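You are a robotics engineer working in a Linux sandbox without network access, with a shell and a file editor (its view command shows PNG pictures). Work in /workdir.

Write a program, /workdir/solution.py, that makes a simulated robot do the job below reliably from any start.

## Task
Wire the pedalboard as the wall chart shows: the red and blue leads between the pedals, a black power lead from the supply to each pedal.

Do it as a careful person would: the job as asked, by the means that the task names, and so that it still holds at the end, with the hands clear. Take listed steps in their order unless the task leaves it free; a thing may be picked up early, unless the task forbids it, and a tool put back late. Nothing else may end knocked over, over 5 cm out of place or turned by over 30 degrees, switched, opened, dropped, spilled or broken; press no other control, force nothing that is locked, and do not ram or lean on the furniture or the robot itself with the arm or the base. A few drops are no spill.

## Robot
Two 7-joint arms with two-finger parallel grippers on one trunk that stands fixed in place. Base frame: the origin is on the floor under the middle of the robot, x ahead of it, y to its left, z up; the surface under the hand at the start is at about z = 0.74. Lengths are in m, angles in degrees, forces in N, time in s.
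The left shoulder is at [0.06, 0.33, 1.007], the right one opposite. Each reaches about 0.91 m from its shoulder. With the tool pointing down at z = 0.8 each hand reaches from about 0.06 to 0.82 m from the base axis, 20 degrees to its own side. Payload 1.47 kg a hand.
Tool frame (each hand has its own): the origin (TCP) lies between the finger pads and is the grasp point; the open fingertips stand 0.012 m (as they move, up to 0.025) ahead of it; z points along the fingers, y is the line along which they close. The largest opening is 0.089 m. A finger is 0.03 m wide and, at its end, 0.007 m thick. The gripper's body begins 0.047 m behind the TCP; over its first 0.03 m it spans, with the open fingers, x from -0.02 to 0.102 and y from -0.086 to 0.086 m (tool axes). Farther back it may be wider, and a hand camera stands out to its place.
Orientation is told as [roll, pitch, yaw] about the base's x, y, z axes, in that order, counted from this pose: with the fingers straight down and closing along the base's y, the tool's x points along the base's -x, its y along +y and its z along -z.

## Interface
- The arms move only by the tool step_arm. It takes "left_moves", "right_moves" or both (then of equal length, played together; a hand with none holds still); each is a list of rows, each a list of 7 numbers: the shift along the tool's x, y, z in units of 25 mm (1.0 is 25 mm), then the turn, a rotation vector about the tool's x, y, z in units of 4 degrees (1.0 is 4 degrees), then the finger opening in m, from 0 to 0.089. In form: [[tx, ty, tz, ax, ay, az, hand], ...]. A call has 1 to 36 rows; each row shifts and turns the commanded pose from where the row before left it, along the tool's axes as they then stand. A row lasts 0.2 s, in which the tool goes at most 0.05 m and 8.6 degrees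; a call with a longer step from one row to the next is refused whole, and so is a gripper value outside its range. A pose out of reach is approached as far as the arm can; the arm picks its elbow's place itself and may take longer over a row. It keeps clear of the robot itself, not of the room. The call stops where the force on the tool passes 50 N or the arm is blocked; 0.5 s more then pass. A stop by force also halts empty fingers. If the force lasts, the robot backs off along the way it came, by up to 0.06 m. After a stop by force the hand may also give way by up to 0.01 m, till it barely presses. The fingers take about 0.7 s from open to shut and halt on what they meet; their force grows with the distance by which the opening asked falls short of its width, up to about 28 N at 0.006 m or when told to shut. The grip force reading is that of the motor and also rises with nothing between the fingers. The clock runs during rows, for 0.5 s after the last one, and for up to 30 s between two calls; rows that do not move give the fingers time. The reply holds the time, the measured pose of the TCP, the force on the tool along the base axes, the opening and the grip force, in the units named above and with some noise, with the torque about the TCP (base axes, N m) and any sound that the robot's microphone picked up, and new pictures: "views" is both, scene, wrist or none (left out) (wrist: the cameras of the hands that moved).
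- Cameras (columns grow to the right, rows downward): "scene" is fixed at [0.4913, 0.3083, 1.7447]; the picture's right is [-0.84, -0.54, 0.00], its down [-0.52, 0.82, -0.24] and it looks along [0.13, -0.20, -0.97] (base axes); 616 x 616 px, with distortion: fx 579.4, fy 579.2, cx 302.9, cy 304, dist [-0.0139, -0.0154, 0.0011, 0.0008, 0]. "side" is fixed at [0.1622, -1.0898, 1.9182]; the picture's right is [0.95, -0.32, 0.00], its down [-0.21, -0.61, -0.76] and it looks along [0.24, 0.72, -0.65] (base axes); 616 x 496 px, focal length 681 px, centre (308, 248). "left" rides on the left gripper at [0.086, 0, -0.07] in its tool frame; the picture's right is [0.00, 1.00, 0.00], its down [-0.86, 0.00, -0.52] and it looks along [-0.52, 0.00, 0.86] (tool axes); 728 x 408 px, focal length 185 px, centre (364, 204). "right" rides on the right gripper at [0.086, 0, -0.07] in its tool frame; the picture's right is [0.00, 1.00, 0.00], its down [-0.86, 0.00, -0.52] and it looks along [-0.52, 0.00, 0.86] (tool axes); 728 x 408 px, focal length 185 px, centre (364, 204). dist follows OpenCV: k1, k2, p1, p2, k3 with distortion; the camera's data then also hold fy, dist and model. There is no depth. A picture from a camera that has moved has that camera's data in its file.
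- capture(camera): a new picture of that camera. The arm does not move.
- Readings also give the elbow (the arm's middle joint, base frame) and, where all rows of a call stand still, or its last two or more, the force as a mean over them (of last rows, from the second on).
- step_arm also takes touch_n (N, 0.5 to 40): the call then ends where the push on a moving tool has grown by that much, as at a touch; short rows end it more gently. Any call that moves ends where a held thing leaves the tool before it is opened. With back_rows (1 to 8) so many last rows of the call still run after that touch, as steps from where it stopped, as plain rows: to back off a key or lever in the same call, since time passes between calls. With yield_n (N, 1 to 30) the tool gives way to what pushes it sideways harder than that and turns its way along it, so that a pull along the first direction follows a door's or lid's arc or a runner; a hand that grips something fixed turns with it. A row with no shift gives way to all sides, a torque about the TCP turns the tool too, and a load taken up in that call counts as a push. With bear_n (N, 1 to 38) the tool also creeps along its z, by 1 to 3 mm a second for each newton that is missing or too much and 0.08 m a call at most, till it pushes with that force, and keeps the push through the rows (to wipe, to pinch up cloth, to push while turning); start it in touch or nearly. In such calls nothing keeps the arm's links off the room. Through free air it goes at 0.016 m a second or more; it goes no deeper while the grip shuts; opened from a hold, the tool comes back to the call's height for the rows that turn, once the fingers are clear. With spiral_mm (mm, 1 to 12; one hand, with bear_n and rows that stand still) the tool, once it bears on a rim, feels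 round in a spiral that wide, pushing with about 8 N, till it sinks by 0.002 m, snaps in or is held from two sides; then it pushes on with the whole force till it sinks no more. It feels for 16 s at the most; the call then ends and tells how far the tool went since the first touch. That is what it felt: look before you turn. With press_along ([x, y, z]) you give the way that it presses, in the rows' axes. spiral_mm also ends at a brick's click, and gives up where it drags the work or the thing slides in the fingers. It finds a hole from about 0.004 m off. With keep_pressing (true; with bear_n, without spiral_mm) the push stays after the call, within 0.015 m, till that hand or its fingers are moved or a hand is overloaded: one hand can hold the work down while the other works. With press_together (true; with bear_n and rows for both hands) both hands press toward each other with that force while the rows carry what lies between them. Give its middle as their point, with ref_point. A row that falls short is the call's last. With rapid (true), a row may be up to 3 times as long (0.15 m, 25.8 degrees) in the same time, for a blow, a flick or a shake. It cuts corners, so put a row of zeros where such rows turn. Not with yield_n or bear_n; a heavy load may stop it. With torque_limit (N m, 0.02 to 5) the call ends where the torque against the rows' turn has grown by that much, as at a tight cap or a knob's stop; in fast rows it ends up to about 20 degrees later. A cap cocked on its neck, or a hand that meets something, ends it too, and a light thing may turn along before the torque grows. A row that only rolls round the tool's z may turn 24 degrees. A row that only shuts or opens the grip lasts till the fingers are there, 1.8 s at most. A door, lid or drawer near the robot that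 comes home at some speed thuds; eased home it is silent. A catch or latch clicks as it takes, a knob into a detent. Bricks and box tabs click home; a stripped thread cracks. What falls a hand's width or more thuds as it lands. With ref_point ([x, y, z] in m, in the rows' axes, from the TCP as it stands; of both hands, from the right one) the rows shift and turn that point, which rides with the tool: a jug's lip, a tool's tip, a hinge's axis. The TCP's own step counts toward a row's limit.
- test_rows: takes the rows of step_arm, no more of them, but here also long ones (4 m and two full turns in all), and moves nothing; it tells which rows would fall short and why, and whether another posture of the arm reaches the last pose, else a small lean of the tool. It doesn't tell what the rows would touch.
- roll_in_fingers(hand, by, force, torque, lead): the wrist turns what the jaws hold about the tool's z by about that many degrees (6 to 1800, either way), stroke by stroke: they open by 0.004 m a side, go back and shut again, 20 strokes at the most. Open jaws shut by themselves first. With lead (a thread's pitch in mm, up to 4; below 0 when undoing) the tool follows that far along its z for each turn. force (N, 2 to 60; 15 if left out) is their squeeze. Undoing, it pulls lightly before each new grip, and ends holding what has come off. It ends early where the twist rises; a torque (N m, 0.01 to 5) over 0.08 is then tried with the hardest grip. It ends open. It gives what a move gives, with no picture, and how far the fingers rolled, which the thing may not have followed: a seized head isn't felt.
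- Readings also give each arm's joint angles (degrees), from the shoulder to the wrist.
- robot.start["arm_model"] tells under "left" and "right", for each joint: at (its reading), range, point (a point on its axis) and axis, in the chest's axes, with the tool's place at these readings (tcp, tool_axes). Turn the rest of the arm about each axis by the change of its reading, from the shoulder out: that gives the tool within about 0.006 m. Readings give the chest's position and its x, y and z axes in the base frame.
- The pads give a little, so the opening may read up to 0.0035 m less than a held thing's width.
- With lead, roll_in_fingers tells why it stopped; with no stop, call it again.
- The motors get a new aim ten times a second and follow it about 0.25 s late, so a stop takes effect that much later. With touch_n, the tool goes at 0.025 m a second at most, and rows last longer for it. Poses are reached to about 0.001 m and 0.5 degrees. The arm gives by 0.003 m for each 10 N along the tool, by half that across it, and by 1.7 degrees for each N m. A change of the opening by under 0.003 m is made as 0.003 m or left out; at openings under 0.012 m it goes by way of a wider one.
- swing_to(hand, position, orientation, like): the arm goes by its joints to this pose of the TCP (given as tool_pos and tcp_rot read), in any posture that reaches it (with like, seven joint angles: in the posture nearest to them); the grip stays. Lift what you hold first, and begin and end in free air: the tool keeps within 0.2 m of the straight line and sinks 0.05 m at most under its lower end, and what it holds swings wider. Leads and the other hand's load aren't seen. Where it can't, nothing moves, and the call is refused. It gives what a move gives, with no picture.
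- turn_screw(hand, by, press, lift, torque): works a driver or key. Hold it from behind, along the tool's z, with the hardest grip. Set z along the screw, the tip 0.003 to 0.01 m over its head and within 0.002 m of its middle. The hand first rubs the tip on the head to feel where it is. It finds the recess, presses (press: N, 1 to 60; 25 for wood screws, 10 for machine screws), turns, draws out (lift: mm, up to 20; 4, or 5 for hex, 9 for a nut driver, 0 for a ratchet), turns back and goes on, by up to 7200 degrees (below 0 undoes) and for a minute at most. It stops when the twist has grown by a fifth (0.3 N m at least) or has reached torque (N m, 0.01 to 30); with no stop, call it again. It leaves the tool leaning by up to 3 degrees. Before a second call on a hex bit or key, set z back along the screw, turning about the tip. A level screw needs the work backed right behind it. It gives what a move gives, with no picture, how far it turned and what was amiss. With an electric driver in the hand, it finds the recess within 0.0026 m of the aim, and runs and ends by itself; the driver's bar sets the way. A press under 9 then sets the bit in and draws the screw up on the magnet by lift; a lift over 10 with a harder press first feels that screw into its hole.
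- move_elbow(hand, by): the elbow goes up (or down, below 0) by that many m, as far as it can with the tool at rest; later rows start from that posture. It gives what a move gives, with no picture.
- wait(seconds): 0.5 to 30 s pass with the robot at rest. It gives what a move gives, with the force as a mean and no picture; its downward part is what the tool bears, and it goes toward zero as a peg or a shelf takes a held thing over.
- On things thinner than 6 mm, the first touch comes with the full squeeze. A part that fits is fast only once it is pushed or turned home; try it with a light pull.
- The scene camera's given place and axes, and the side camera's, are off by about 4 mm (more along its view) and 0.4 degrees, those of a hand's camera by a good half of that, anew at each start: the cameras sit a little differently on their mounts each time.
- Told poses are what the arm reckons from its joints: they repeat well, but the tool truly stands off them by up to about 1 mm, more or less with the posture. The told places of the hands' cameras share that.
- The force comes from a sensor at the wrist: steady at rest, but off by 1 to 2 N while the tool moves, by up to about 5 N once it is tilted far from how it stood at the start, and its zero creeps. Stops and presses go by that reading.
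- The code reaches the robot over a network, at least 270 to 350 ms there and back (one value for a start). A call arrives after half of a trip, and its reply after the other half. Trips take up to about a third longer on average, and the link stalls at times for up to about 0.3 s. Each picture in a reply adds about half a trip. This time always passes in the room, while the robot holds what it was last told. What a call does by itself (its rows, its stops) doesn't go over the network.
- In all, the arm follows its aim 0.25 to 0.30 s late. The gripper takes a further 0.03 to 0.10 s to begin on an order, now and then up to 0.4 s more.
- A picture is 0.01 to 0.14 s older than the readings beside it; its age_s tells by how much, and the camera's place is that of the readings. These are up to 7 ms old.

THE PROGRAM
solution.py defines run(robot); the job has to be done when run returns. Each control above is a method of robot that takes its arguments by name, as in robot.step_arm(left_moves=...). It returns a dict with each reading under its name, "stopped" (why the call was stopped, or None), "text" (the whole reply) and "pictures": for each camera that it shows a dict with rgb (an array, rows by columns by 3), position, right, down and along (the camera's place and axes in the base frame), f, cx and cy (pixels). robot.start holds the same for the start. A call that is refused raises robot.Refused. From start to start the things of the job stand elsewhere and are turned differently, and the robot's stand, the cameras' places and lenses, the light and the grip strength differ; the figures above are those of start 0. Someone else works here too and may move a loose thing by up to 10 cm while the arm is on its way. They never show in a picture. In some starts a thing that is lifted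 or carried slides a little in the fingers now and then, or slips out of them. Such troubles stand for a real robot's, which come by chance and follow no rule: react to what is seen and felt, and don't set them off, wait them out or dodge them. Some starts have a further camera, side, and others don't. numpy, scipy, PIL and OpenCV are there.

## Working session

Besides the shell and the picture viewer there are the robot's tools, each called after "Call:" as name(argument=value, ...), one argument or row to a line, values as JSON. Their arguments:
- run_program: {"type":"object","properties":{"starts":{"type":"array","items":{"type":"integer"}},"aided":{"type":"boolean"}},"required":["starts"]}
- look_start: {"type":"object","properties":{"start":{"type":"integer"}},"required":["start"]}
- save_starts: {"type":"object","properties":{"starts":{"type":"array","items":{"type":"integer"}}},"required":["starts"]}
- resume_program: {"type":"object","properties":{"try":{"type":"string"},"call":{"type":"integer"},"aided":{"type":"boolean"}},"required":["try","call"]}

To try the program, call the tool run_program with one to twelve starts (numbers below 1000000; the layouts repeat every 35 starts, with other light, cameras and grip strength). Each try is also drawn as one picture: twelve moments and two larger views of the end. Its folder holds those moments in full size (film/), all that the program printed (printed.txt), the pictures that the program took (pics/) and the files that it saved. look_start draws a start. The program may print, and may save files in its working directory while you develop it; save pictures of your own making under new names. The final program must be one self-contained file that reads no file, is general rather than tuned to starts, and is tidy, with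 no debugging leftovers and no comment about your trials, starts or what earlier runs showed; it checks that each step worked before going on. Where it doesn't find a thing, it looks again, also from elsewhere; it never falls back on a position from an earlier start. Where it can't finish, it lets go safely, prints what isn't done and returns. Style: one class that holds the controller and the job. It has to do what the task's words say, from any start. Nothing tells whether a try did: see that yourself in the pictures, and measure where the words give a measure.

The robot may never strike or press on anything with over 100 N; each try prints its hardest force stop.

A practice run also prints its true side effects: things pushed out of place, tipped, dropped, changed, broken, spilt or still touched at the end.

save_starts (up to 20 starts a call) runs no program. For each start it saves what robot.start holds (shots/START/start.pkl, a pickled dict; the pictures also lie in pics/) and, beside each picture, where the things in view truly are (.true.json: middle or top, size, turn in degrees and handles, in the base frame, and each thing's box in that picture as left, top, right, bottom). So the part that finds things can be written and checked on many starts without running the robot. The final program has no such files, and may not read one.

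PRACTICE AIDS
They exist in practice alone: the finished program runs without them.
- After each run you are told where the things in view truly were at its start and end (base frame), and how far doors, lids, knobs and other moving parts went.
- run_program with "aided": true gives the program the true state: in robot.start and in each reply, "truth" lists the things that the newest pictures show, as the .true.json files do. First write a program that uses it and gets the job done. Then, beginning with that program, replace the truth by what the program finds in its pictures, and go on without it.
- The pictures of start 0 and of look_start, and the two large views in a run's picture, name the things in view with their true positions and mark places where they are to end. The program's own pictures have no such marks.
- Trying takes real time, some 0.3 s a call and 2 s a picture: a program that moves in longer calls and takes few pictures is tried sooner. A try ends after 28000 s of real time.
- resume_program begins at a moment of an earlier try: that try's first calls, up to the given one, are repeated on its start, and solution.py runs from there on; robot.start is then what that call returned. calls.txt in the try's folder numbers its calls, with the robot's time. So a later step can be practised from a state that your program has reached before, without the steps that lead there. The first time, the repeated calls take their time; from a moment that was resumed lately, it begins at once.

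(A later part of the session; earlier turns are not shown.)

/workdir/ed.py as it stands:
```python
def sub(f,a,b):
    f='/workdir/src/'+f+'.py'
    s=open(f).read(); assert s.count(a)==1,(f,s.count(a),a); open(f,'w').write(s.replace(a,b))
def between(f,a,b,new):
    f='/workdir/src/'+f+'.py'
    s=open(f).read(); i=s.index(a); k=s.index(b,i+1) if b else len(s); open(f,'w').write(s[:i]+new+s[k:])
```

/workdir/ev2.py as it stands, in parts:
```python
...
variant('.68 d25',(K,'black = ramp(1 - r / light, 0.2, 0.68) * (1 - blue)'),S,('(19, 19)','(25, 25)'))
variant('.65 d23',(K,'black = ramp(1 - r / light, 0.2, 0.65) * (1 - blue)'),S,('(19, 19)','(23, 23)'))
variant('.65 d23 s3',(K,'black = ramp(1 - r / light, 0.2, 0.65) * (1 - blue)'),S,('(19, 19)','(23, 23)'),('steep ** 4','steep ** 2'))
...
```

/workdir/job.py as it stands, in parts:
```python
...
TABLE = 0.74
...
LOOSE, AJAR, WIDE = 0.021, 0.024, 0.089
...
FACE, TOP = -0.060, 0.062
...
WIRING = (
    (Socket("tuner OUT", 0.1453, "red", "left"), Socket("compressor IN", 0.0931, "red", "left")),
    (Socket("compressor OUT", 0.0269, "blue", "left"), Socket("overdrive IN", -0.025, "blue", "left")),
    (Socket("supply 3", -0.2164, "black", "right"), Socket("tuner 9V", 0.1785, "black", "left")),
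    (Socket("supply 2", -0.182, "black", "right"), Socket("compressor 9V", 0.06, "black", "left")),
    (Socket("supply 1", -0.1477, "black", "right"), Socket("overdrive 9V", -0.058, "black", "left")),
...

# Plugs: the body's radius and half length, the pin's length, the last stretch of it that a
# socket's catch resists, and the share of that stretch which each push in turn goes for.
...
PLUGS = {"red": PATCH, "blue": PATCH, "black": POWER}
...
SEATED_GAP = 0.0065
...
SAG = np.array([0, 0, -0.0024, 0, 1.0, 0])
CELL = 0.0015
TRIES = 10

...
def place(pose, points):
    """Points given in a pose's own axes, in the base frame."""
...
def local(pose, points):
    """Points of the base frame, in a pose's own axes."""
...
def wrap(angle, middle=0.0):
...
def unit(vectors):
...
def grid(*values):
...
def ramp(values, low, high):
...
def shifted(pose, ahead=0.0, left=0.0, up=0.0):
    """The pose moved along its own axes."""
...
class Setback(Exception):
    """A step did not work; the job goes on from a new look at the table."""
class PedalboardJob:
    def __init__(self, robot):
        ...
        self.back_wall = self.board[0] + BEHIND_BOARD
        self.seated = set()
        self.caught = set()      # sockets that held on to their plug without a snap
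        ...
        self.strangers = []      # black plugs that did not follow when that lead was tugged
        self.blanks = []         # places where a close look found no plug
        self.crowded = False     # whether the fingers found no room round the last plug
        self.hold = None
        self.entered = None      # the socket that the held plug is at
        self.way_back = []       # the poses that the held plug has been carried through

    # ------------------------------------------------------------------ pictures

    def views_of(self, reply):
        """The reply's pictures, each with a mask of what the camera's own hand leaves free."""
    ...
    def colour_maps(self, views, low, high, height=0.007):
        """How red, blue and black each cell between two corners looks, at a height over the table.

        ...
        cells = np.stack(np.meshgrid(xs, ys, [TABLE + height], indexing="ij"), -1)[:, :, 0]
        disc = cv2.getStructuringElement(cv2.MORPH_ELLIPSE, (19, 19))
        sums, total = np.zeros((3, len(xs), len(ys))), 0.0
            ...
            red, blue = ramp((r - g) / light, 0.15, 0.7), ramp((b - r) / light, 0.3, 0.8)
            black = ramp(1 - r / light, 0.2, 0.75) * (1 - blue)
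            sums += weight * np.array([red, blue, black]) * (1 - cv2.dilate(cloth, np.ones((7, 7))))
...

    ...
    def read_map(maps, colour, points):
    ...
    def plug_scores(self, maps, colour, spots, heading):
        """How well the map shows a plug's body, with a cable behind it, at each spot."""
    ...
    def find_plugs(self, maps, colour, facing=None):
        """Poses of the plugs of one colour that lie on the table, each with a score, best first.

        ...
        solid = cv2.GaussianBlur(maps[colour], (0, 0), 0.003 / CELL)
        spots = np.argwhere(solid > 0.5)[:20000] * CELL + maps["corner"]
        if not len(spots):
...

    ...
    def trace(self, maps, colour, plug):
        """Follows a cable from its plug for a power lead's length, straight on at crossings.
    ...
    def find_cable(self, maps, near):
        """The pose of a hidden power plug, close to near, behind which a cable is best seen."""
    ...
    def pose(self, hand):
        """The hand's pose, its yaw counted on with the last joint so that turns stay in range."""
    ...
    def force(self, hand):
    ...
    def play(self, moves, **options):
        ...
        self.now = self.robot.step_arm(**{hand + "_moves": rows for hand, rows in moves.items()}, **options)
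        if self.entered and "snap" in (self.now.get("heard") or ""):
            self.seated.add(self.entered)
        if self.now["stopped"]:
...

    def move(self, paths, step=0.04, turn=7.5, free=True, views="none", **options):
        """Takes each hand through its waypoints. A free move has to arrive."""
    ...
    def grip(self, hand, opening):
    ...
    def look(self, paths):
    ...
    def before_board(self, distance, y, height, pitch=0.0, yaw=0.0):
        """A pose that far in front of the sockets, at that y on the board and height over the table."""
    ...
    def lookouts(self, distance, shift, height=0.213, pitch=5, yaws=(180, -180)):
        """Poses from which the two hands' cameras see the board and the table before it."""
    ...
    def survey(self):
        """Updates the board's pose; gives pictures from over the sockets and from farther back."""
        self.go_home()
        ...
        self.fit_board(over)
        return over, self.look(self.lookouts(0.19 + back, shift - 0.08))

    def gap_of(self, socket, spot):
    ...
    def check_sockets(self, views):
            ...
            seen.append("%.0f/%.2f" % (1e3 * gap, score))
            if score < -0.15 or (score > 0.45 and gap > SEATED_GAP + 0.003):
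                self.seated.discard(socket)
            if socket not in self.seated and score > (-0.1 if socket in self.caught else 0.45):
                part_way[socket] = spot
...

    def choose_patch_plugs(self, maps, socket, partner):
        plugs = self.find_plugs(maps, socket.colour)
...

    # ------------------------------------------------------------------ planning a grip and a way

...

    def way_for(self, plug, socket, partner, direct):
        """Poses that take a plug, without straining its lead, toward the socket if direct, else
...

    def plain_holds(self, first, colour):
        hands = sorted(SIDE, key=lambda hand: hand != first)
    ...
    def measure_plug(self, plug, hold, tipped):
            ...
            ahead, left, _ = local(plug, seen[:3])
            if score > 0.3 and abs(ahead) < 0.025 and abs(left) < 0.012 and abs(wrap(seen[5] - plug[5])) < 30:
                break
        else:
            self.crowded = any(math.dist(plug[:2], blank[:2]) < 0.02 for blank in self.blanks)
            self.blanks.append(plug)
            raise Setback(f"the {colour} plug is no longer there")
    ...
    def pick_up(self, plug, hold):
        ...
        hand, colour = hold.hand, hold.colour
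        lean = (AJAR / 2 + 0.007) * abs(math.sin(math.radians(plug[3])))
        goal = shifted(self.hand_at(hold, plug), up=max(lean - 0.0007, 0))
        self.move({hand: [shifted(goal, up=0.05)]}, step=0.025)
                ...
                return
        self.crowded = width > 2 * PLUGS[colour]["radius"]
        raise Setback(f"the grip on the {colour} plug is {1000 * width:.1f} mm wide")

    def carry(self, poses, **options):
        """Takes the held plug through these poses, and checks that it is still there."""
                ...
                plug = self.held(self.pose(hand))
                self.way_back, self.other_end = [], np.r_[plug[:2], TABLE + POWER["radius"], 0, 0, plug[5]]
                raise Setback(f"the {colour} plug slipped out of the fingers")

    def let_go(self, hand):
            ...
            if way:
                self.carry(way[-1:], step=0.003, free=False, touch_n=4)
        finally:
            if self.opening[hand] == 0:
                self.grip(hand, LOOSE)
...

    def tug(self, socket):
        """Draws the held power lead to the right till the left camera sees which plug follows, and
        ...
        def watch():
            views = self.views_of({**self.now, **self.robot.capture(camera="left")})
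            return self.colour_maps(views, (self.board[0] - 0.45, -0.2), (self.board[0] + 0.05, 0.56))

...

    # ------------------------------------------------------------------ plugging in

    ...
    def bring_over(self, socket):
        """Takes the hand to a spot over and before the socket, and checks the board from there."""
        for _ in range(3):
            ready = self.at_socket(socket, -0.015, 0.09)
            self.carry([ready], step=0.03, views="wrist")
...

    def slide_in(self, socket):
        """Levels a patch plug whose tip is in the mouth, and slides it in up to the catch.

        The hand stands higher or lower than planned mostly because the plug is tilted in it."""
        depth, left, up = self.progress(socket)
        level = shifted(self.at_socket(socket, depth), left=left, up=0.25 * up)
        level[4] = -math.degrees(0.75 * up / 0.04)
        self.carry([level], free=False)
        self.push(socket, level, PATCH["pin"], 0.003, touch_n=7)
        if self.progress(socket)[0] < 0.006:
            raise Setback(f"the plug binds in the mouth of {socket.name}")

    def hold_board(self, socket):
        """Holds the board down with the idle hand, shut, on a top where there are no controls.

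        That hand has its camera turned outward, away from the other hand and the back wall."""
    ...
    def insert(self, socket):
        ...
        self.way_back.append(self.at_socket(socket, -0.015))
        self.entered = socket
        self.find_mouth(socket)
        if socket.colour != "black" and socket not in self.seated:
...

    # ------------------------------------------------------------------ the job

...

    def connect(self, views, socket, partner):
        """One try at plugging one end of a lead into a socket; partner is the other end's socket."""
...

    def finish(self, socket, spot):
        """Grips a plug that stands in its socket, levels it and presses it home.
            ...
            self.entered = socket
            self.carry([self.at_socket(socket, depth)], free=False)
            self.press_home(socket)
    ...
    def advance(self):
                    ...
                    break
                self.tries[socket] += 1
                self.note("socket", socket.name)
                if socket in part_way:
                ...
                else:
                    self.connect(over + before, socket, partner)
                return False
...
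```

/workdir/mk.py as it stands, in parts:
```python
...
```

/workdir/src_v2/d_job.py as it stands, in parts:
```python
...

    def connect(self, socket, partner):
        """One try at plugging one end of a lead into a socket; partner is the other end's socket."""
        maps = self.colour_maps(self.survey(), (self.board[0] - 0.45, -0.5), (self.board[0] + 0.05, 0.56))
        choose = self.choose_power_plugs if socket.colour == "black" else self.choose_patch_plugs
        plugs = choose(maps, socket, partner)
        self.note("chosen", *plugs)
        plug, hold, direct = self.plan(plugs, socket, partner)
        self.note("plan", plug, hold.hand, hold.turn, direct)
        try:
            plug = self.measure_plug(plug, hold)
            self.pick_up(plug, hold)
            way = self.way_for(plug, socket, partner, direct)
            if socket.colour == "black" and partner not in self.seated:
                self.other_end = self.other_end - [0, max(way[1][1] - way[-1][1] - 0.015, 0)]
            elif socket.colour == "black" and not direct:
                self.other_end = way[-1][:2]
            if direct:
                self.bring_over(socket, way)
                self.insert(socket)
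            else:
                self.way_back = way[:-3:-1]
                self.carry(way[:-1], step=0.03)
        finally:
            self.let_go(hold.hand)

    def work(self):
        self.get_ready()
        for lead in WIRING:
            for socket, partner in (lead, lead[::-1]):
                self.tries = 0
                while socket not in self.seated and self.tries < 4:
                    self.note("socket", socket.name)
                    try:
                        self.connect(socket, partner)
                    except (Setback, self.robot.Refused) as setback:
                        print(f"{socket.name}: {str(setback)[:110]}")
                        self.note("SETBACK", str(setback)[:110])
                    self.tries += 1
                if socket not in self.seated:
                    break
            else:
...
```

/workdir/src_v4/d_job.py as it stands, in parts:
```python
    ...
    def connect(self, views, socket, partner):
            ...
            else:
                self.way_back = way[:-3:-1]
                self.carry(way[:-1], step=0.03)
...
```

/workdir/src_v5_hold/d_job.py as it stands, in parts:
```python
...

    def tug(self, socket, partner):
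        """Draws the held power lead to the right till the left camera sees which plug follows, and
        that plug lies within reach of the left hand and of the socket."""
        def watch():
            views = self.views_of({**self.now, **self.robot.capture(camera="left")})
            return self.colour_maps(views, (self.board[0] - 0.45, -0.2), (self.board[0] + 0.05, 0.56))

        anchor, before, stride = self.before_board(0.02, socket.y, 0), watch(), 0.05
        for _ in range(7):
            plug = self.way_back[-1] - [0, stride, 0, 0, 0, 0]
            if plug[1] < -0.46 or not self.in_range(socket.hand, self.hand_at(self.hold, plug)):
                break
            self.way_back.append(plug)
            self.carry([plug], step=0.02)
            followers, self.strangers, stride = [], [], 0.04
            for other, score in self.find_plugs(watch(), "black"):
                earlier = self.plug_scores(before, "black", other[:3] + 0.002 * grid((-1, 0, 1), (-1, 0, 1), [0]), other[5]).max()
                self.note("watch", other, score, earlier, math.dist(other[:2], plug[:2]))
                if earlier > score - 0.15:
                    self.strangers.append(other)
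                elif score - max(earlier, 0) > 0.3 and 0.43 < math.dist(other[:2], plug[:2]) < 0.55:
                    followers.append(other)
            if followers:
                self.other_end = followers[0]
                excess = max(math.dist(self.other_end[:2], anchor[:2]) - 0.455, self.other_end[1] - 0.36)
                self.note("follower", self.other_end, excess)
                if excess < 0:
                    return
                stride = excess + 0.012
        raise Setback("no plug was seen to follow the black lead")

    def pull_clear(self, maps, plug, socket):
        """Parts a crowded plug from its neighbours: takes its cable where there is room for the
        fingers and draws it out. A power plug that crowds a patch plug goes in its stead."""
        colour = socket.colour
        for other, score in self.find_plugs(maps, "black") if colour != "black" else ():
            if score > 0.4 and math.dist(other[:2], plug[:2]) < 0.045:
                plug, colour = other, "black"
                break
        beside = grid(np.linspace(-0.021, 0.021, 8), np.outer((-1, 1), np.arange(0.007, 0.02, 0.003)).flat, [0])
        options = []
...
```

```bash
cd /workdir && python - <<'E'
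from ed import *
# ---- maps
sub('b_see','(19, 19)','(23, 23)')
sub('b_see','ramp(1 - r / light, 0.2, 0.75)','ramp(1 - r / light, 0.2, 0.65)')
sub('b_see','solid > 0.5','solid > 0.45')
# ---- constants
between('a_head','# Plugs: the body','PLUGS = ','''# Plugs: the body's radius and half length; the pin's length and the last stretch of it that a
# socket's catch resists; the share of that stretch which each push in turn goes for; the share of
# SAG that a push makes up for; the pull beyond which the plug is left standing part way in.
PATCH = dict(radius=0.007, half=0.015, pin=0.030, catch=0.012, pushes=(1.0, 0.5, 0.5), sag=1.0, pull=6)
POWER = dict(radius=0.006, half=0.013, pin=0.009, catch=0.0045, pushes=(1.0, 0.5), sag=0.5, pull=25)
''')
sub('a_head','TRIES = 10','TRIES = 12')
between('a_init','        self.seated = set()','        self.blanks','''        self.table = None        # colour maps of the table from the last survey
        self.socket = None       # the socket in work
        self.seated = set()
        self.caught = set()      # sockets that held on to their plug without a snap
        self.tries = collections.Counter()
        self.looks = itertools.count()
        self.whereabouts = {}    # where the plug that is meant for a socket was last known to lie
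        self.strangers = []      # black plugs that did not follow when the lead in work was tugged
''')
sub('a_init','''        self.entered = None      # the socket that the held plug is at
''','')
sub('c_move','''        if self.entered and "snap" in (self.now.get("heard") or ""):
            self.seated.add(self.entered)''','''        if self.socket and "snap" in (self.now.get("heard") or ""):
            self.seated.add(self.socket)''')
# ---- survey
sub('d_job','''        """Updates the board's pose; gives pictures from over the sockets and from farther back."""''',
'''        """Updates the board's pose and the maps of the table; gives the plugs that are part way in."""''')
sub('d_job','''        return over, self.look(self.lookouts(0.19 + back, shift - 0.08))
''','''        before = self.look(self.lookouts(0.19 + back, shift - 0.08))
        part_way = self.check_sockets(over)
        self.table = self.colour_maps(over + before, (self.board[0] - 0.45, -0.5), (self.board[0] + 0.05, 0.56))
        return part_way
''')
sub('d_job','''            if score < -0.15 or (score > 0.45 and gap > SEATED_GAP + 0.003):
                self.seated.discard(socket)
''','''            if socket in self.seated and (score < -0.15 or (score > 0.45 and gap > SEATED_GAP + 0.003)):
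                self.seated.remove(socket)
                self.whereabouts[socket] = self.before_board(0.05, socket.y, 0.006, 0, self.board[5])
''')
between('d_job','    def choose_patch_plugs','    # ------------------------------------------------------------------ planning','''    def choose_patch_plugs(self, socket, partner):
        plugs = self.find_plugs(self.table, socket.colour)
        if partner in self.seated:
            anchor = self.before_board(0.015, partner.y, 0)
            return [plug for plug, _ in plugs if math.dist(plug[:2], anchor[:2]) < 0.23][:1]
        plugs = [plug for plug, score in plugs[:2] if score > 0.6 * plugs[0][1]]
        return sorted(plugs, key=lambda plug: abs(local(self.board, plug[:3])[1] - socket.y + 0.05))

    def blanks_at(self, pose):
        return sum(math.dist(pose[:2], blank[:2]) < 0.02 for blank in self.blanks)

    def rate_power_plugs(self, facing=None):
        """The black plugs on the table, each with its cable and a merit for being a true plug."""
        for plug, score in self.find_plugs(self.table, "black", facing):
            cable, seen = self.trace(self.table, "black", plug)
            yield plug, cable, 2 * min(score, 0.7) + seen.mean() - 0.7 * self.blanks_at(plug)

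    def choose_first_end(self):
        """The plug at the right end of a loose power lead, by preference of the one nearest the board."""
        options = []
        for plug, cable, merit in self.rate_power_plugs():
            merit += 3 * cable[:, 0].mean() + 0.5 * ramp(cable[-1, 1] - plug[1], 0, 0.3)
            options.append((merit - 1.5 * ramp(local(self.board, plug[:3])[1], -0.17, 0.1), plug))
        self.note("merits", *["(%d %d) %.2f" % (*(1e3 * p[:2]), m) for m, p in sorted(options, key=lambda o: -o[0])])
        return [max(options, key=lambda option: option[0])[1]] if options else []

    def choose_second_end(self, socket, partner):
        """The loose plug of the power lead that sits in partner, going by where it was and by its cable."""
        anchor, known, options = self.before_board(0.02, partner.y, 0), self.whereabouts[socket], []
        others = self.strangers + [pose for key, pose in self.whereabouts.items() if key not in {socket, *self.seated}]
        for plug, cable, merit in self.rate_power_plugs(known[5]):
            ahead, left, _ = local(known, plug[:3])
            merit += 2.5 * ramp(math.hypot(ahead + 0.005, 2 * left), 0.06, 0.01)
            merit += ramp(math.dist(cable[-1, :2], anchor[:2]), 0.15, 0.05)
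            merit -= 3 * any(math.dist(plug[:2], other[:2]) < 0.011 for other in others)
            options.append((merit - ramp(math.dist(plug[:2], known[:2]), 0.15, 0.35), plug))
        self.note("merits", *["(%d %d) %.2f" % (*(1e3 * p[:2]), m) for m, p in sorted(options, key=lambda o: -o[0])])
        merit, plug = max(options, key=lambda option: option[0], default=(0.0, None))
        if merit > (2.0 if self.blanks_at(known) else 2.7):
            self.whereabouts[socket] = plug
            return [plug]
        self.crowded |= any(math.dist(known[:2], other[:2]) < 0.035 for other in others)
        return [self.find_cable(self.table, known) if self.crowded else known]

    def power_plugs_in_front(self):
        """Black plugs that lie where the patch leads will hang over them."""
        plugs = [plug for plug, score in self.find_plugs(self.table, "black") if score > 0.55]
        spots = [local(self.board, plug[:3]) for plug in plugs]
        return [plug for plug, (x, y, _) in zip(plugs, spots)
                if FACE - x < 0.065 and -0.12 < y < 0.25 and not self.blanks_at(plug)]

''')
between('d_job','    def way_for(','    def plain_holds','''    def clutter(self, pose, points):
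        """How much of the table at these points round a pose is covered by leads."""
        return sum(self.read_map(self.table, colour, place(pose, points)[None]).mean() for colour in PLUGS)

    def free_spot(self, plug, socket):
        """A pose for a plug, well before the board and toward its hand's side, with little round it."""
        y = local(self.board, plug[:3])[1] - plug[1]
        y += np.clip(plug[1], *((0.05, 0.32) if socket.hand == "left" else (-0.14, -0.04)))
        spots = [self.before_board(distance, y + shift, PLUGS[socket.colour]["radius"], 0, 90 * np.sign(wrap(plug[5])))
                 for distance, shift in grid(np.arange(0.14, 0.225, 0.01), (-0.02, 0, 0.02))]
        room = grid(np.linspace(-0.036, 0.036, 13), np.linspace(-0.024, 0.024, 17), [0])
        return min(spots, key=lambda spot: self.clutter(spot, room) + 0.5 * math.dist(spot[:2], plug[:2]))

    def way_for(self, plug, socket, partner, direct):
        """Poses that take a plug, without straining its lead, toward the socket if direct, else
        to a spot on the table from which it can be taken there."""
        way = [shifted(plug, up=0.02), np.r_[place(plug, [-0.02, 0, 0.07]), 0, 0, plug[5]]]
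        if socket.colour != "black" and partner in self.seated:
            bend = wrap(plug[5] - self.board[5] - 180, 60 * np.sign(partner.y - local(self.board, plug[:3])[1]))
            goal = (120 if direct else 55) * np.sign(partner.y - socket.y)
            bends = np.linspace(bend, goal, math.ceil(abs(goal - bend) / 40) + 1)[1:]
            way += [self.on_bend(partner, angle, 0.07) for angle in bends]
            return way if direct else way + [self.on_bend(partner, goal, PATCH["radius"])]
        if not direct:
            spot = self.free_spot(plug, socket)
            return way + [shifted(spot, up=0.063), spot]
        if socket.colour != "black":
            return way + [self.before_board(0.125, socket.y - 0.09, 0.21, 0, 55)]
        return way

    def plan(self, plugs, socket, partner, aside):
        """Chooses a plug and a hold, and tells whether the plug can go straight to the socket.

        For that the hand's camera has to be on the side of the tip, where it is over the board,
        and a power plug has to be gripped upright."""
        options = [(hold, False) for hold in self.plain_holds(socket.hand, socket.colour)]
        if not aside:
            options.insert(0, (self.hold_to_insert(socket), True))
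        for (hold, direct), plug in itertools.product(options, plugs):
            roll, way = self.clear_roll(hold, plug), self.way_for(plug, socket, partner, direct)
            if ((roll == 0 if direct and socket.colour == "black" else roll is not None)
                    and all(self.in_range(hold.hand, self.hand_at(hold, pose)) for pose in [plug] + way)):
                return plug, hold, direct
        self.crowded = True
        raise Setback(f"the {socket.colour} plug cannot be gripped where it lies")

''')
sub('d_job','if score > 0.3 and abs(ahead) < 0.025','if score > 0.45 and abs(ahead) < 0.025')
sub('d_job','''            self.crowded = any(math.dist(plug[:2], blank[:2]) < 0.02 for blank in self.blanks)
''','''            self.crowded = self.blanks_at(plug) > 0
''')
sub('d_job','''        lean = (AJAR / 2 + 0.007) * abs(math.sin(math.radians(plug[3])))
        goal = shifted(self.hand_at(hold, plug), up=max(lean - 0.0007, 0))''','''        dip = (AJAR / 2 + 0.007) * abs(math.sin(math.radians(plug[3])))
        goal = shifted(self.hand_at(hold, plug), up=max(dip - 0.0007, 0))''')
sub('d_job','''        self.crowded = width > 2 * PLUGS[colour]["radius"]
''','''        self.crowded = width > 2 * PLUGS[colour]["radius"]
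        if not self.crowded:
            self.blanks.append(plug)
''')
sub('d_job','''                self.way_back, self.other_end = [], np.r_[plug[:2], TABLE + POWER["radius"], 0, 0, plug[5]]
''','''                self.whereabouts[self.socket] = np.r_[plug[:2], TABLE + PLUGS[colour]["radius"], 0, 0, plug[5]]
                self.way_back = []
''')
between('d_job','    def tug(','    # ------------------------------------------------------------------ plugging in','''    def tug(self, socket, partner):
        """Draws the held power lead to the right till the left camera sees which plug follows, and
        that plug lies within reach of the left hand and of the socket."""
        def watch():
            views = self.look({"left": self.lookouts(0.19, -0.08)["left"]})
            return self.colour_maps(views, (self.board[0] - 0.45, -0.2), (self.board[0] + 0.05, 0.56))

        anchor, plug, before, stride = self.before_board(0.02, socket.y, 0), self.way_back[-1], watch(), 0.05
        for _ in range(7):
            plug = plug - [0, stride, 0, 0, 0, 0]
            if plug[1] < -0.46 or not self.in_range(socket.hand, self.hand_at(self.hold, plug)):
                break
            self.carry([plug], step=0.02)
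            followers, self.strangers, stride = [], [], 0.04
            for other, score in self.find_plugs(watch(), "black", 90):
                near = other[:3] + 0.002 * grid((-1, 0, 1), (-1, 0, 1), [0])
                earlier = self.plug_scores(before, "black", near, other[5]).max()
                self.note("watch", other, score, earlier, math.dist(other[:2], plug[:2]))
                if earlier > score - 0.15:
                    self.strangers.append(other)
                elif score - max(earlier, 0) > 0.3 and 0.43 < math.dist(other[:2], plug[:2]) < 0.55:
                    followers.append(other)
            if followers:
                follower = self.whereabouts[partner] = followers[0]
                excess = max(math.dist(follower[:2], anchor[:2]) - 0.455, follower[1] - 0.36)
                self.note("follower", follower, excess)
                if excess < 0:
                    return
                stride = excess + 0.012
        self.blanks.append(self.way_back[0])
        raise Setback("no plug was seen to follow the black lead")

    def pull_clear(self, plug, socket):
        """Parts a crowded plug from its neighbours: takes its cable close by, where there is room
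        for the fingers, and draws it out. A power plug that crowds a patch plug goes in its stead."""
        colour = socket.colour
        for other, score in self.find_plugs(self.table, "black") if colour != "black" else ():
            if score > 0.5 and math.dist(other[:2], plug[:2]) < 0.045:
                plug, colour = other, "black"
                break
        beside = grid(np.linspace(-0.021, 0.021, 8), np.outer((-1, 1), np.arange(0.007, 0.02, 0.003)).flat, [0])
        options = []
        for spot, seen in list(zip(*self.trace(self.table, colour, plug)))[3:30]:
            (x, y, height), length = local(self.board, spot[:3]), math.dist(spot[:2], plug[:2])
            out = self.before_board(FACE - x if FACE - x > 0.13 else 0.13 + 0.6 * length, y, height, 0, spot[5])
            way = [spot, out, shifted(out, ahead=-0.06)]
            cost = self.clutter(spot, beside) + 2.5 * length + 0.1 * self.blanks_at(spot)
            options += [(cost, length, hold, way) for hold in self.plain_holds(socket.hand, colour)
                        if seen and all(self.in_range(hold.hand, self.hand_at(hold, pose))
                                        and self.clear_roll(hold, pose) == 0 for pose in way)][:1]
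        if not options:
            return False
        _, length, hold, way = min(options, key=lambda option: option[0])
        self.note("pull", plug, way[0], hold.hand, len(options))
        try:
            end = self.drag_cable(hold, way)
        except Setback:
            self.blanks.append(way[0])
            raise
        toward = unit(plug[:2] - end)
        heading = math.degrees(math.atan2(toward[1], toward[0]))
        self.whereabouts[self.socket] = np.r_[end + length * toward, plug[2], 0, 0, heading]
        return True

    def drag_cable(self, hold, way):
        """Grips a cable at the first pose and drags it gently through the others; gives where it ends."""
        hand = hold.hand
        low, *way = (self.hand_at(hold, pose) for pose in way)
        self.make_room(hand)
        self.opening[hand] = LOOSE
        try:
            self.move({hand: [shifted(low, up=0.12), shifted(low, up=0.02)]}, step=0.03)
            self.move({hand: [shifted(low, up=-0.001)]}, step=0.003, free=False, touch_n=4)
            self.note("pulling", self.pose(hand) - low)
            width = self.grip(hand, 0.0)
            self.note("pulling", width)
            if width < 0.001:
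                raise Setback(f"the fingers missed the {hold.colour} cable")
            self.move({hand: [shifted(low, up=0.012)]})
            self.move({hand: [shifted(pose, up=0.012) for pose in way]}, step=0.003, free=False, touch_n=3)
            self.note("pulled", self.pose(hand) - way[-1], self.now[hand + "_grip_width"])
            if self.now["stopped"]:
                self.move({hand: [self.aim[hand] + np.r_[0.02 * unit((low - self.aim[hand])[:2]), 0, 0, 0, 0]]})
            return self.pose(hand)[:2]
        finally:
            self.let_go(hand)

''')
between('d_job','    def slide_in(','    def hold_board(','''    def slide_in(self, socket):
        """Levels a plug whose tip is in the mouth, and slides a patch plug in up to the catch.

        The hand stands higher or lower than planned mostly because the plug is tilted in it."""
        plug, (depth, left, up) = PLUGS[socket.colour], self.progress(socket)
        level = shifted(self.at_socket(socket, depth), left=left, up=0.25 * up)
        level[4] = -math.degrees(0.75 * up / (plug["half"] + 0.9 * plug["pin"]))
        self.carry([level], free=False)
        if plug is PATCH:
            self.push(socket, level, plug["pin"], 0.003, touch_n=7)
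            if self.progress(socket)[0] < 0.006:
                raise Setback(f"the plug binds in the mouth of {socket.name}")

''')
between('d_job','''        for _ in range(3):
            lack = 24''','    # ------------------------------------------------------------------ the job','''        return hand, idle

    def bear_down(self, hand, idle):
        for _ in range(3):
            lack = 24 - (self.force(hand) - idle)[2]
            if lack > 5:
                self.move({hand: [self.aim[hand] - np.array([0.26, 0, 1, 0, 0, 0]) * lack / 2000]}, free=False)
        self.note("holding", self.force(hand))

    def press_home(self, socket):
        """Takes the plug past the catch with short, firm pushes, while the board is held.

        The arm sags under such a push, which would jam the pin; so it is aimed a little upward."""
        if socket in self.seated:
            return
        holder = self.hold_board(socket)
        plug, straight = PLUGS[socket.colour], self.held(self.pose(socket.hand))
        for share in plug["pushes"]:
            if socket not in self.seated:
                self.bear_down(*holder)
                depth = self.progress(socket)[0]
                goal = max(depth + share * plug["catch"], plug["pin"]) + 0.006
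                self.push(socket, straight, depth - 0.003)
                self.push(socket, straight - plug["sag"] * SAG, goal)
                self.push(socket, straight, self.progress(socket)[0])

    def insert(self, socket):
        """Plugs the held plug in. Where that fails it is drawn out again, unless the catch holds it."""
        self.carry([self.at_socket(socket, -0.013), self.at_socket(socket, -0.008)], step=0.015)
        self.way_back.append(self.at_socket(socket, -0.015))
        self.find_mouth(socket)
        if socket not in self.seated:
            self.slide_in(socket)
        self.press_home(socket)
        if socket not in self.seated:
            self.push(socket, self.held(self.aim[socket.hand]), -0.01, 0.003, touch_n=PLUGS[socket.colour]["pull"])
            self.progress(socket)
            if self.now["stopped"]:
                self.caught.add(socket)
                self.way_back = []
            raise Setback(f"the plug did not snap into {socket.name}")
        self.way_back = []

''')
sub('d_job','''        """Holds the board down with the idle hand, shut, on a top where there are no controls.
''','''        """Sets the idle hand, shut, on a top where there are no controls; gives it and its idle force.
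''')
between('d_job','    def connect(','    def finish(','''    def connect(self, socket, partner):
        """One try at plugging one end of a lead into a socket; partner is the other end's socket.

        At the outset, power plugs that lie close before the sockets are moved out of the way."""
        in_front = self.power_plugs_in_front() if sum(self.tries.values()) <= 4 and not self.seated else []
        if in_front:
            plugs, (partner, socket) = in_front, WIRING[-1]
        elif socket.colour != "black":
            plugs = self.choose_patch_plugs(socket, partner)
        elif partner in self.seated:
            plugs = self.choose_second_end(socket, partner)
        else:
            plugs = self.choose_first_end()
        crowded, self.crowded = self.crowded, False
        if not plugs:
            raise Setback(f"no loose {socket.colour} plug is in sight")
        if not (crowded and self.pull_clear(plugs[0], socket)):
            self.fetch(*self.plan(plugs, socket, partner, aside=bool(in_front)), socket, partner)

    def fetch(self, plug, hold, direct, socket, partner):
        """Picks a plug up and, if direct, plugs it in; else lays it down in a better place."""
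        self.note("plan", plug, hold.hand, hold.grip[3:].round(1), direct)
        self.make_room(hold.hand)
        try:
            plug = self.measure_plug(plug, hold, tipped=partner in self.seated)
            self.pick_up(plug, hold)
            way = self.way_for(plug, socket, partner, direct)
            if direct:
                self.way_back = [plug] + way
                self.carry(way, step=0.03)
                if socket.colour == "black" and partner not in self.seated:
                    self.tug(socket, partner)
                self.way_back.append(self.bring_over(socket))
                self.insert(socket)
            else:
                self.way_back, self.whereabouts[self.socket] = way[:-3:-1], way[-1]
                self.carry(way[:-1], step=0.03)
        finally:
            self.let_go(hold.hand)

''')
sub('d_job','''            self.entered = socket
            self.carry([self.at_socket(socket, depth)], free=False)''','''            self.carry([self.at_socket(socket, depth)], free=False)''')
sub('d_job','''        self.entered = None
        over, before = self.survey()
        part_way = self.check_sockets(over)
''','''        part_way = self.survey()
''')
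sub('d_job','''                self.tries[socket] += 1
''','''                self.socket = socket
                self.tries[socket] += 1
''')
sub('d_job','self.connect(over + before, socket, partner)','self.connect(socket, partner)')
E
grep -n "other_end\|entered" src/*; python mk.py job.py && python mk.py solution.py dev1 && python -m pyflakes solution.py 2>&1 | head; sed -n '/def hold_board/,/def bear_down/p' solution.py
```

```text
python3.13: No module named pyflakes
    def hold_board(self, socket):
        """Sets the idle hand, shut, on a top where there are no controls; gives it and its idle force.

        That hand has its camera turned outward, away from the other hand and the back wall."""
        if socket.hand == "left":
            hand, x, y = "right", -0.022, np.clip(socket.y - 0.19, -0.21, -0.155)
        else:
            hand, x, y = "left", 0.009, 0.03 if socket.y < -0.17 else 0.085
        top = self.before_board(FACE - x, y, TOP, 0, self.board[5])
        top[3:5] = -10 * SIDE[hand], -20 * ramp(math.dist(top[:2] * [1, SIDE[hand]], SHOULDER), 0.66, 0.76)
        touch = self.hand_at(Hold(hand, None, np.array([0, 0, FINGERTIP, 0, 0, 270 * SIDE[hand]])), top)
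        self.opening[hand] = 0.0
        self.move({hand: [touch + [0, 0, height, 0, 0, 0] for height in (0.1, 0.015)]})
        idle = self.force(hand)
        self.move({hand: [touch - [0, 0, 0.01, 0, 0, 0]]}, step=0.004, free=False, touch_n=4)
        if not self.now["stopped"]:
            raise Setback(f"the {hand} hand did not find the top of the board")
        return hand, idle

    def bear_down(self, hand, idle):
```

```bash
cd /workdir && python - <<'E'
from ed import *
sub('d_job','''            views = self.look({"left": self.lookouts(0.19, -0.08)["left"]})
''','''            views = self.views_of({**self.now, **self.robot.capture(camera="left")})
''')
sub('d_job','''        anchor, plug, before, stride = self.before_board''','''        self.opening["left"] = WIDE
        self.move({"left": self.lookouts(0.19, -0.08)["left"]})
        anchor, plug, before, stride = self.before_board''')
sub('d_job','''            if socket in self.seated and (score < -0.15 or (score > 0.45 and gap > SEATED_GAP + 0.003)):
                self.seated.remove(socket)
                self.whereabouts[socket] = self.before_board(0.05, socket.y, 0.006, 0, self.board[5])
''','''            if score < -0.15 or (score > 0.45 and gap > SEATED_GAP + 0.003):
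                self.seated.discard(socket)
''')
sub('d_job','''        self.way_back.append(self.at_socket(socket, -0.015))
''','''        self.way_back.append(self.at_socket(socket, -0.015))
        self.whereabouts[socket] = self.at_socket(socket, -0.025, PLUGS[socket.colour]["radius"])
''')
sub('d_job','''                self.carry(way[-1:], step=0.003, free=False, touch_n=4)
''','''                self.carry(way[-1:], step=0.003, free=False, touch_n=4)
                self.whereabouts[self.socket] = way[-1]
''')
sub('d_job','self.way_back, self.whereabouts[self.socket] = way[:-3:-1], way[-1]','self.way_back = way[:-3:-1]')
sub('d_job','''        self.opening["left"] = WIDE
        self.move({"left"''','''        self.move({"left"''')
E
python mk.py job.py && python mk.py solution.py dev1 && cat > off.py <<'E'
"""offline: choice of first end and staging on recorded first surveys"""
from ds import *
D=pickle.load(open('ds.pkl','rb')); seen=set()
for run,s,n,b,m in D:
    if s in seen: continue
    seen.add(s); j=J(); j.board,j.mounts=b,m; P=picsof(run,s); j.blanks=[]; j.back_wall=b[0]+0.09; j.crowded=False
    N=[]; j.note=lambda *a:N.append(a)
    j.table=j.colour_maps(views(j,run,s,P,n-1)+views(j,run,s,P,n),(j.board[0]-0.45,-0.5),(j.board[0]+0.05,0.56))
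    f=j.power_plugs_in_front(); j.choose_first_end()
    print(s,s%35,' '.join(N[0][1:5]),'front',[np.round(p[:2]*1e3).tolist() for p in f])
    if f:
        plug,hold,direct=j.plan(f,*WIRING[-1][::-1],True); print('    ',hold.hand,hold.grip[3:].round(),j.clear_roll(hold,plug),j.free_spot(plug,WIRING[-1][1]).round(3))
E
python off.py
```

```text
117 12 (562 -183) 4.68 (523 -72) 4.48 (510 -150) 4.29 (600 -3) 3.64 front [[626.0, 328.0]]
     left [0. 0. 0.] -8 [ 0.5   0.33  0.75  0.    0.   90.  ]
121 16 (505 -206) 4.50 (449 -225) 4.34 (466 -71) 3.99 (469 7) 3.60 front []
126 21 (527 -180) 4.53 (609 -182) 4.49 (456 -102) 4.33 (566 -134) 3.86 front [[608.0, 331.0]]
     left [0. 0. 0.] 0 [ 0.52  0.34  0.75  0.    0.   90.  ]
131 26 (588 -179) 4.64 (561 -77) 4.51 (483 -204) 4.34 (627 -138) 3.69 front []
152 12 (562 -183) 4.68 (523 -74) 4.48 (509 -151) 4.30 (599 -5) 3.66 front [[625.0, 326.0]]
     left [0. 0. 0.] -8 [ 0.5   0.33  0.75  0.    0.   90.  ]
167 27 (483 -216) 4.46 (507 -120) 4.30 (445 -122) 4.28 (504 14) 3.71 front []
178 3 (532 -201) 4.58 (523 -137) 4.51 (451 -94) 4.13 (471 -435) 3.91 front []
179 4 (489 -159) 4.30 (468 -88) 4.26 (410 -239) 4.10 (228 -334) 2.63 front []
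180 5 (534 -141) 4.50 (495 -140) 4.39 (441 -80) 4.23 (525 376) 2.50 front []
181 6 (552 -200) 4.62 (526 -100) 4.50 (478 -232) 4.34 (591 314) 2.62 front []
184 9 (532 -120) 4.49 (487 -132) 4.35 (466 -211) 4.22 (418 -432) 3.36 front []
186 11 (546 -94) 4.64 (480 -209) 4.32 (393 -115) 4.09 (480 -102) 3.33 front []
187 12 (560 -183) 4.68 (523 -72) 4.47 (509 -150) 4.16 (599 -5) 3.58 front [[625.0, 325.0]]
     left [0. 0. 0.] -12 [ 0.5   0.33  0.75  0.    0.   90.  ]
189 14 (489 -189) 4.42 (575 -87) 4.35 (449 -191) 4.17 (419 -435) 3.78 front []
185 10 (537 -99) 4.29 (456 10) 4.25 (387 -143) 4.05 (493 418) 2.45 front []
192 17 (614 -112) 4.70 (477 -237) 4.27 (404 -146) 4.26 (450 101) 2.85 front []
194 19 (443 -125) 4.18 (303 -240) 3.88 (299 -143) 3.81 (260 -132) 3.00 front []
199 24 (575 -160) 4.63 (529 -144) 4.50 (455 -220) 4.36 (632 68) 2.85 front []
213 3 (532 -200) 4.58 (523 -137) 4.52 (451 -94) 4.18 (470 -435) 3.99 front []
222 12 (562 -185) 4.69 (525 -72) 4.48 (510 -151) 4.30 (601 -3) 3.58 front [[627.0, 326.0]]
     left [0. 0. 0.] -8 [ 0.47  0.29  0.75  0.    0.   90.  ]
```

```bash
cd /workdir && python - <<'E'
from ed import *
sub('d_job','''            options.append((merit - 1.5 * ramp(local(self.board, plug[:3])[1], -0.17, 0.1), plug))
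''','''            y = local(self.board, plug[:3])[1]
            options.append((merit - np.interp(y, (-0.55, -0.45, -0.17, 0.1), (0.8, 0, 0, 1.5)), plug))
''')
E
python mk.py job.py && python mk.py solution.py dev1 && python -c "import solution"
```

```text
(no output)
```

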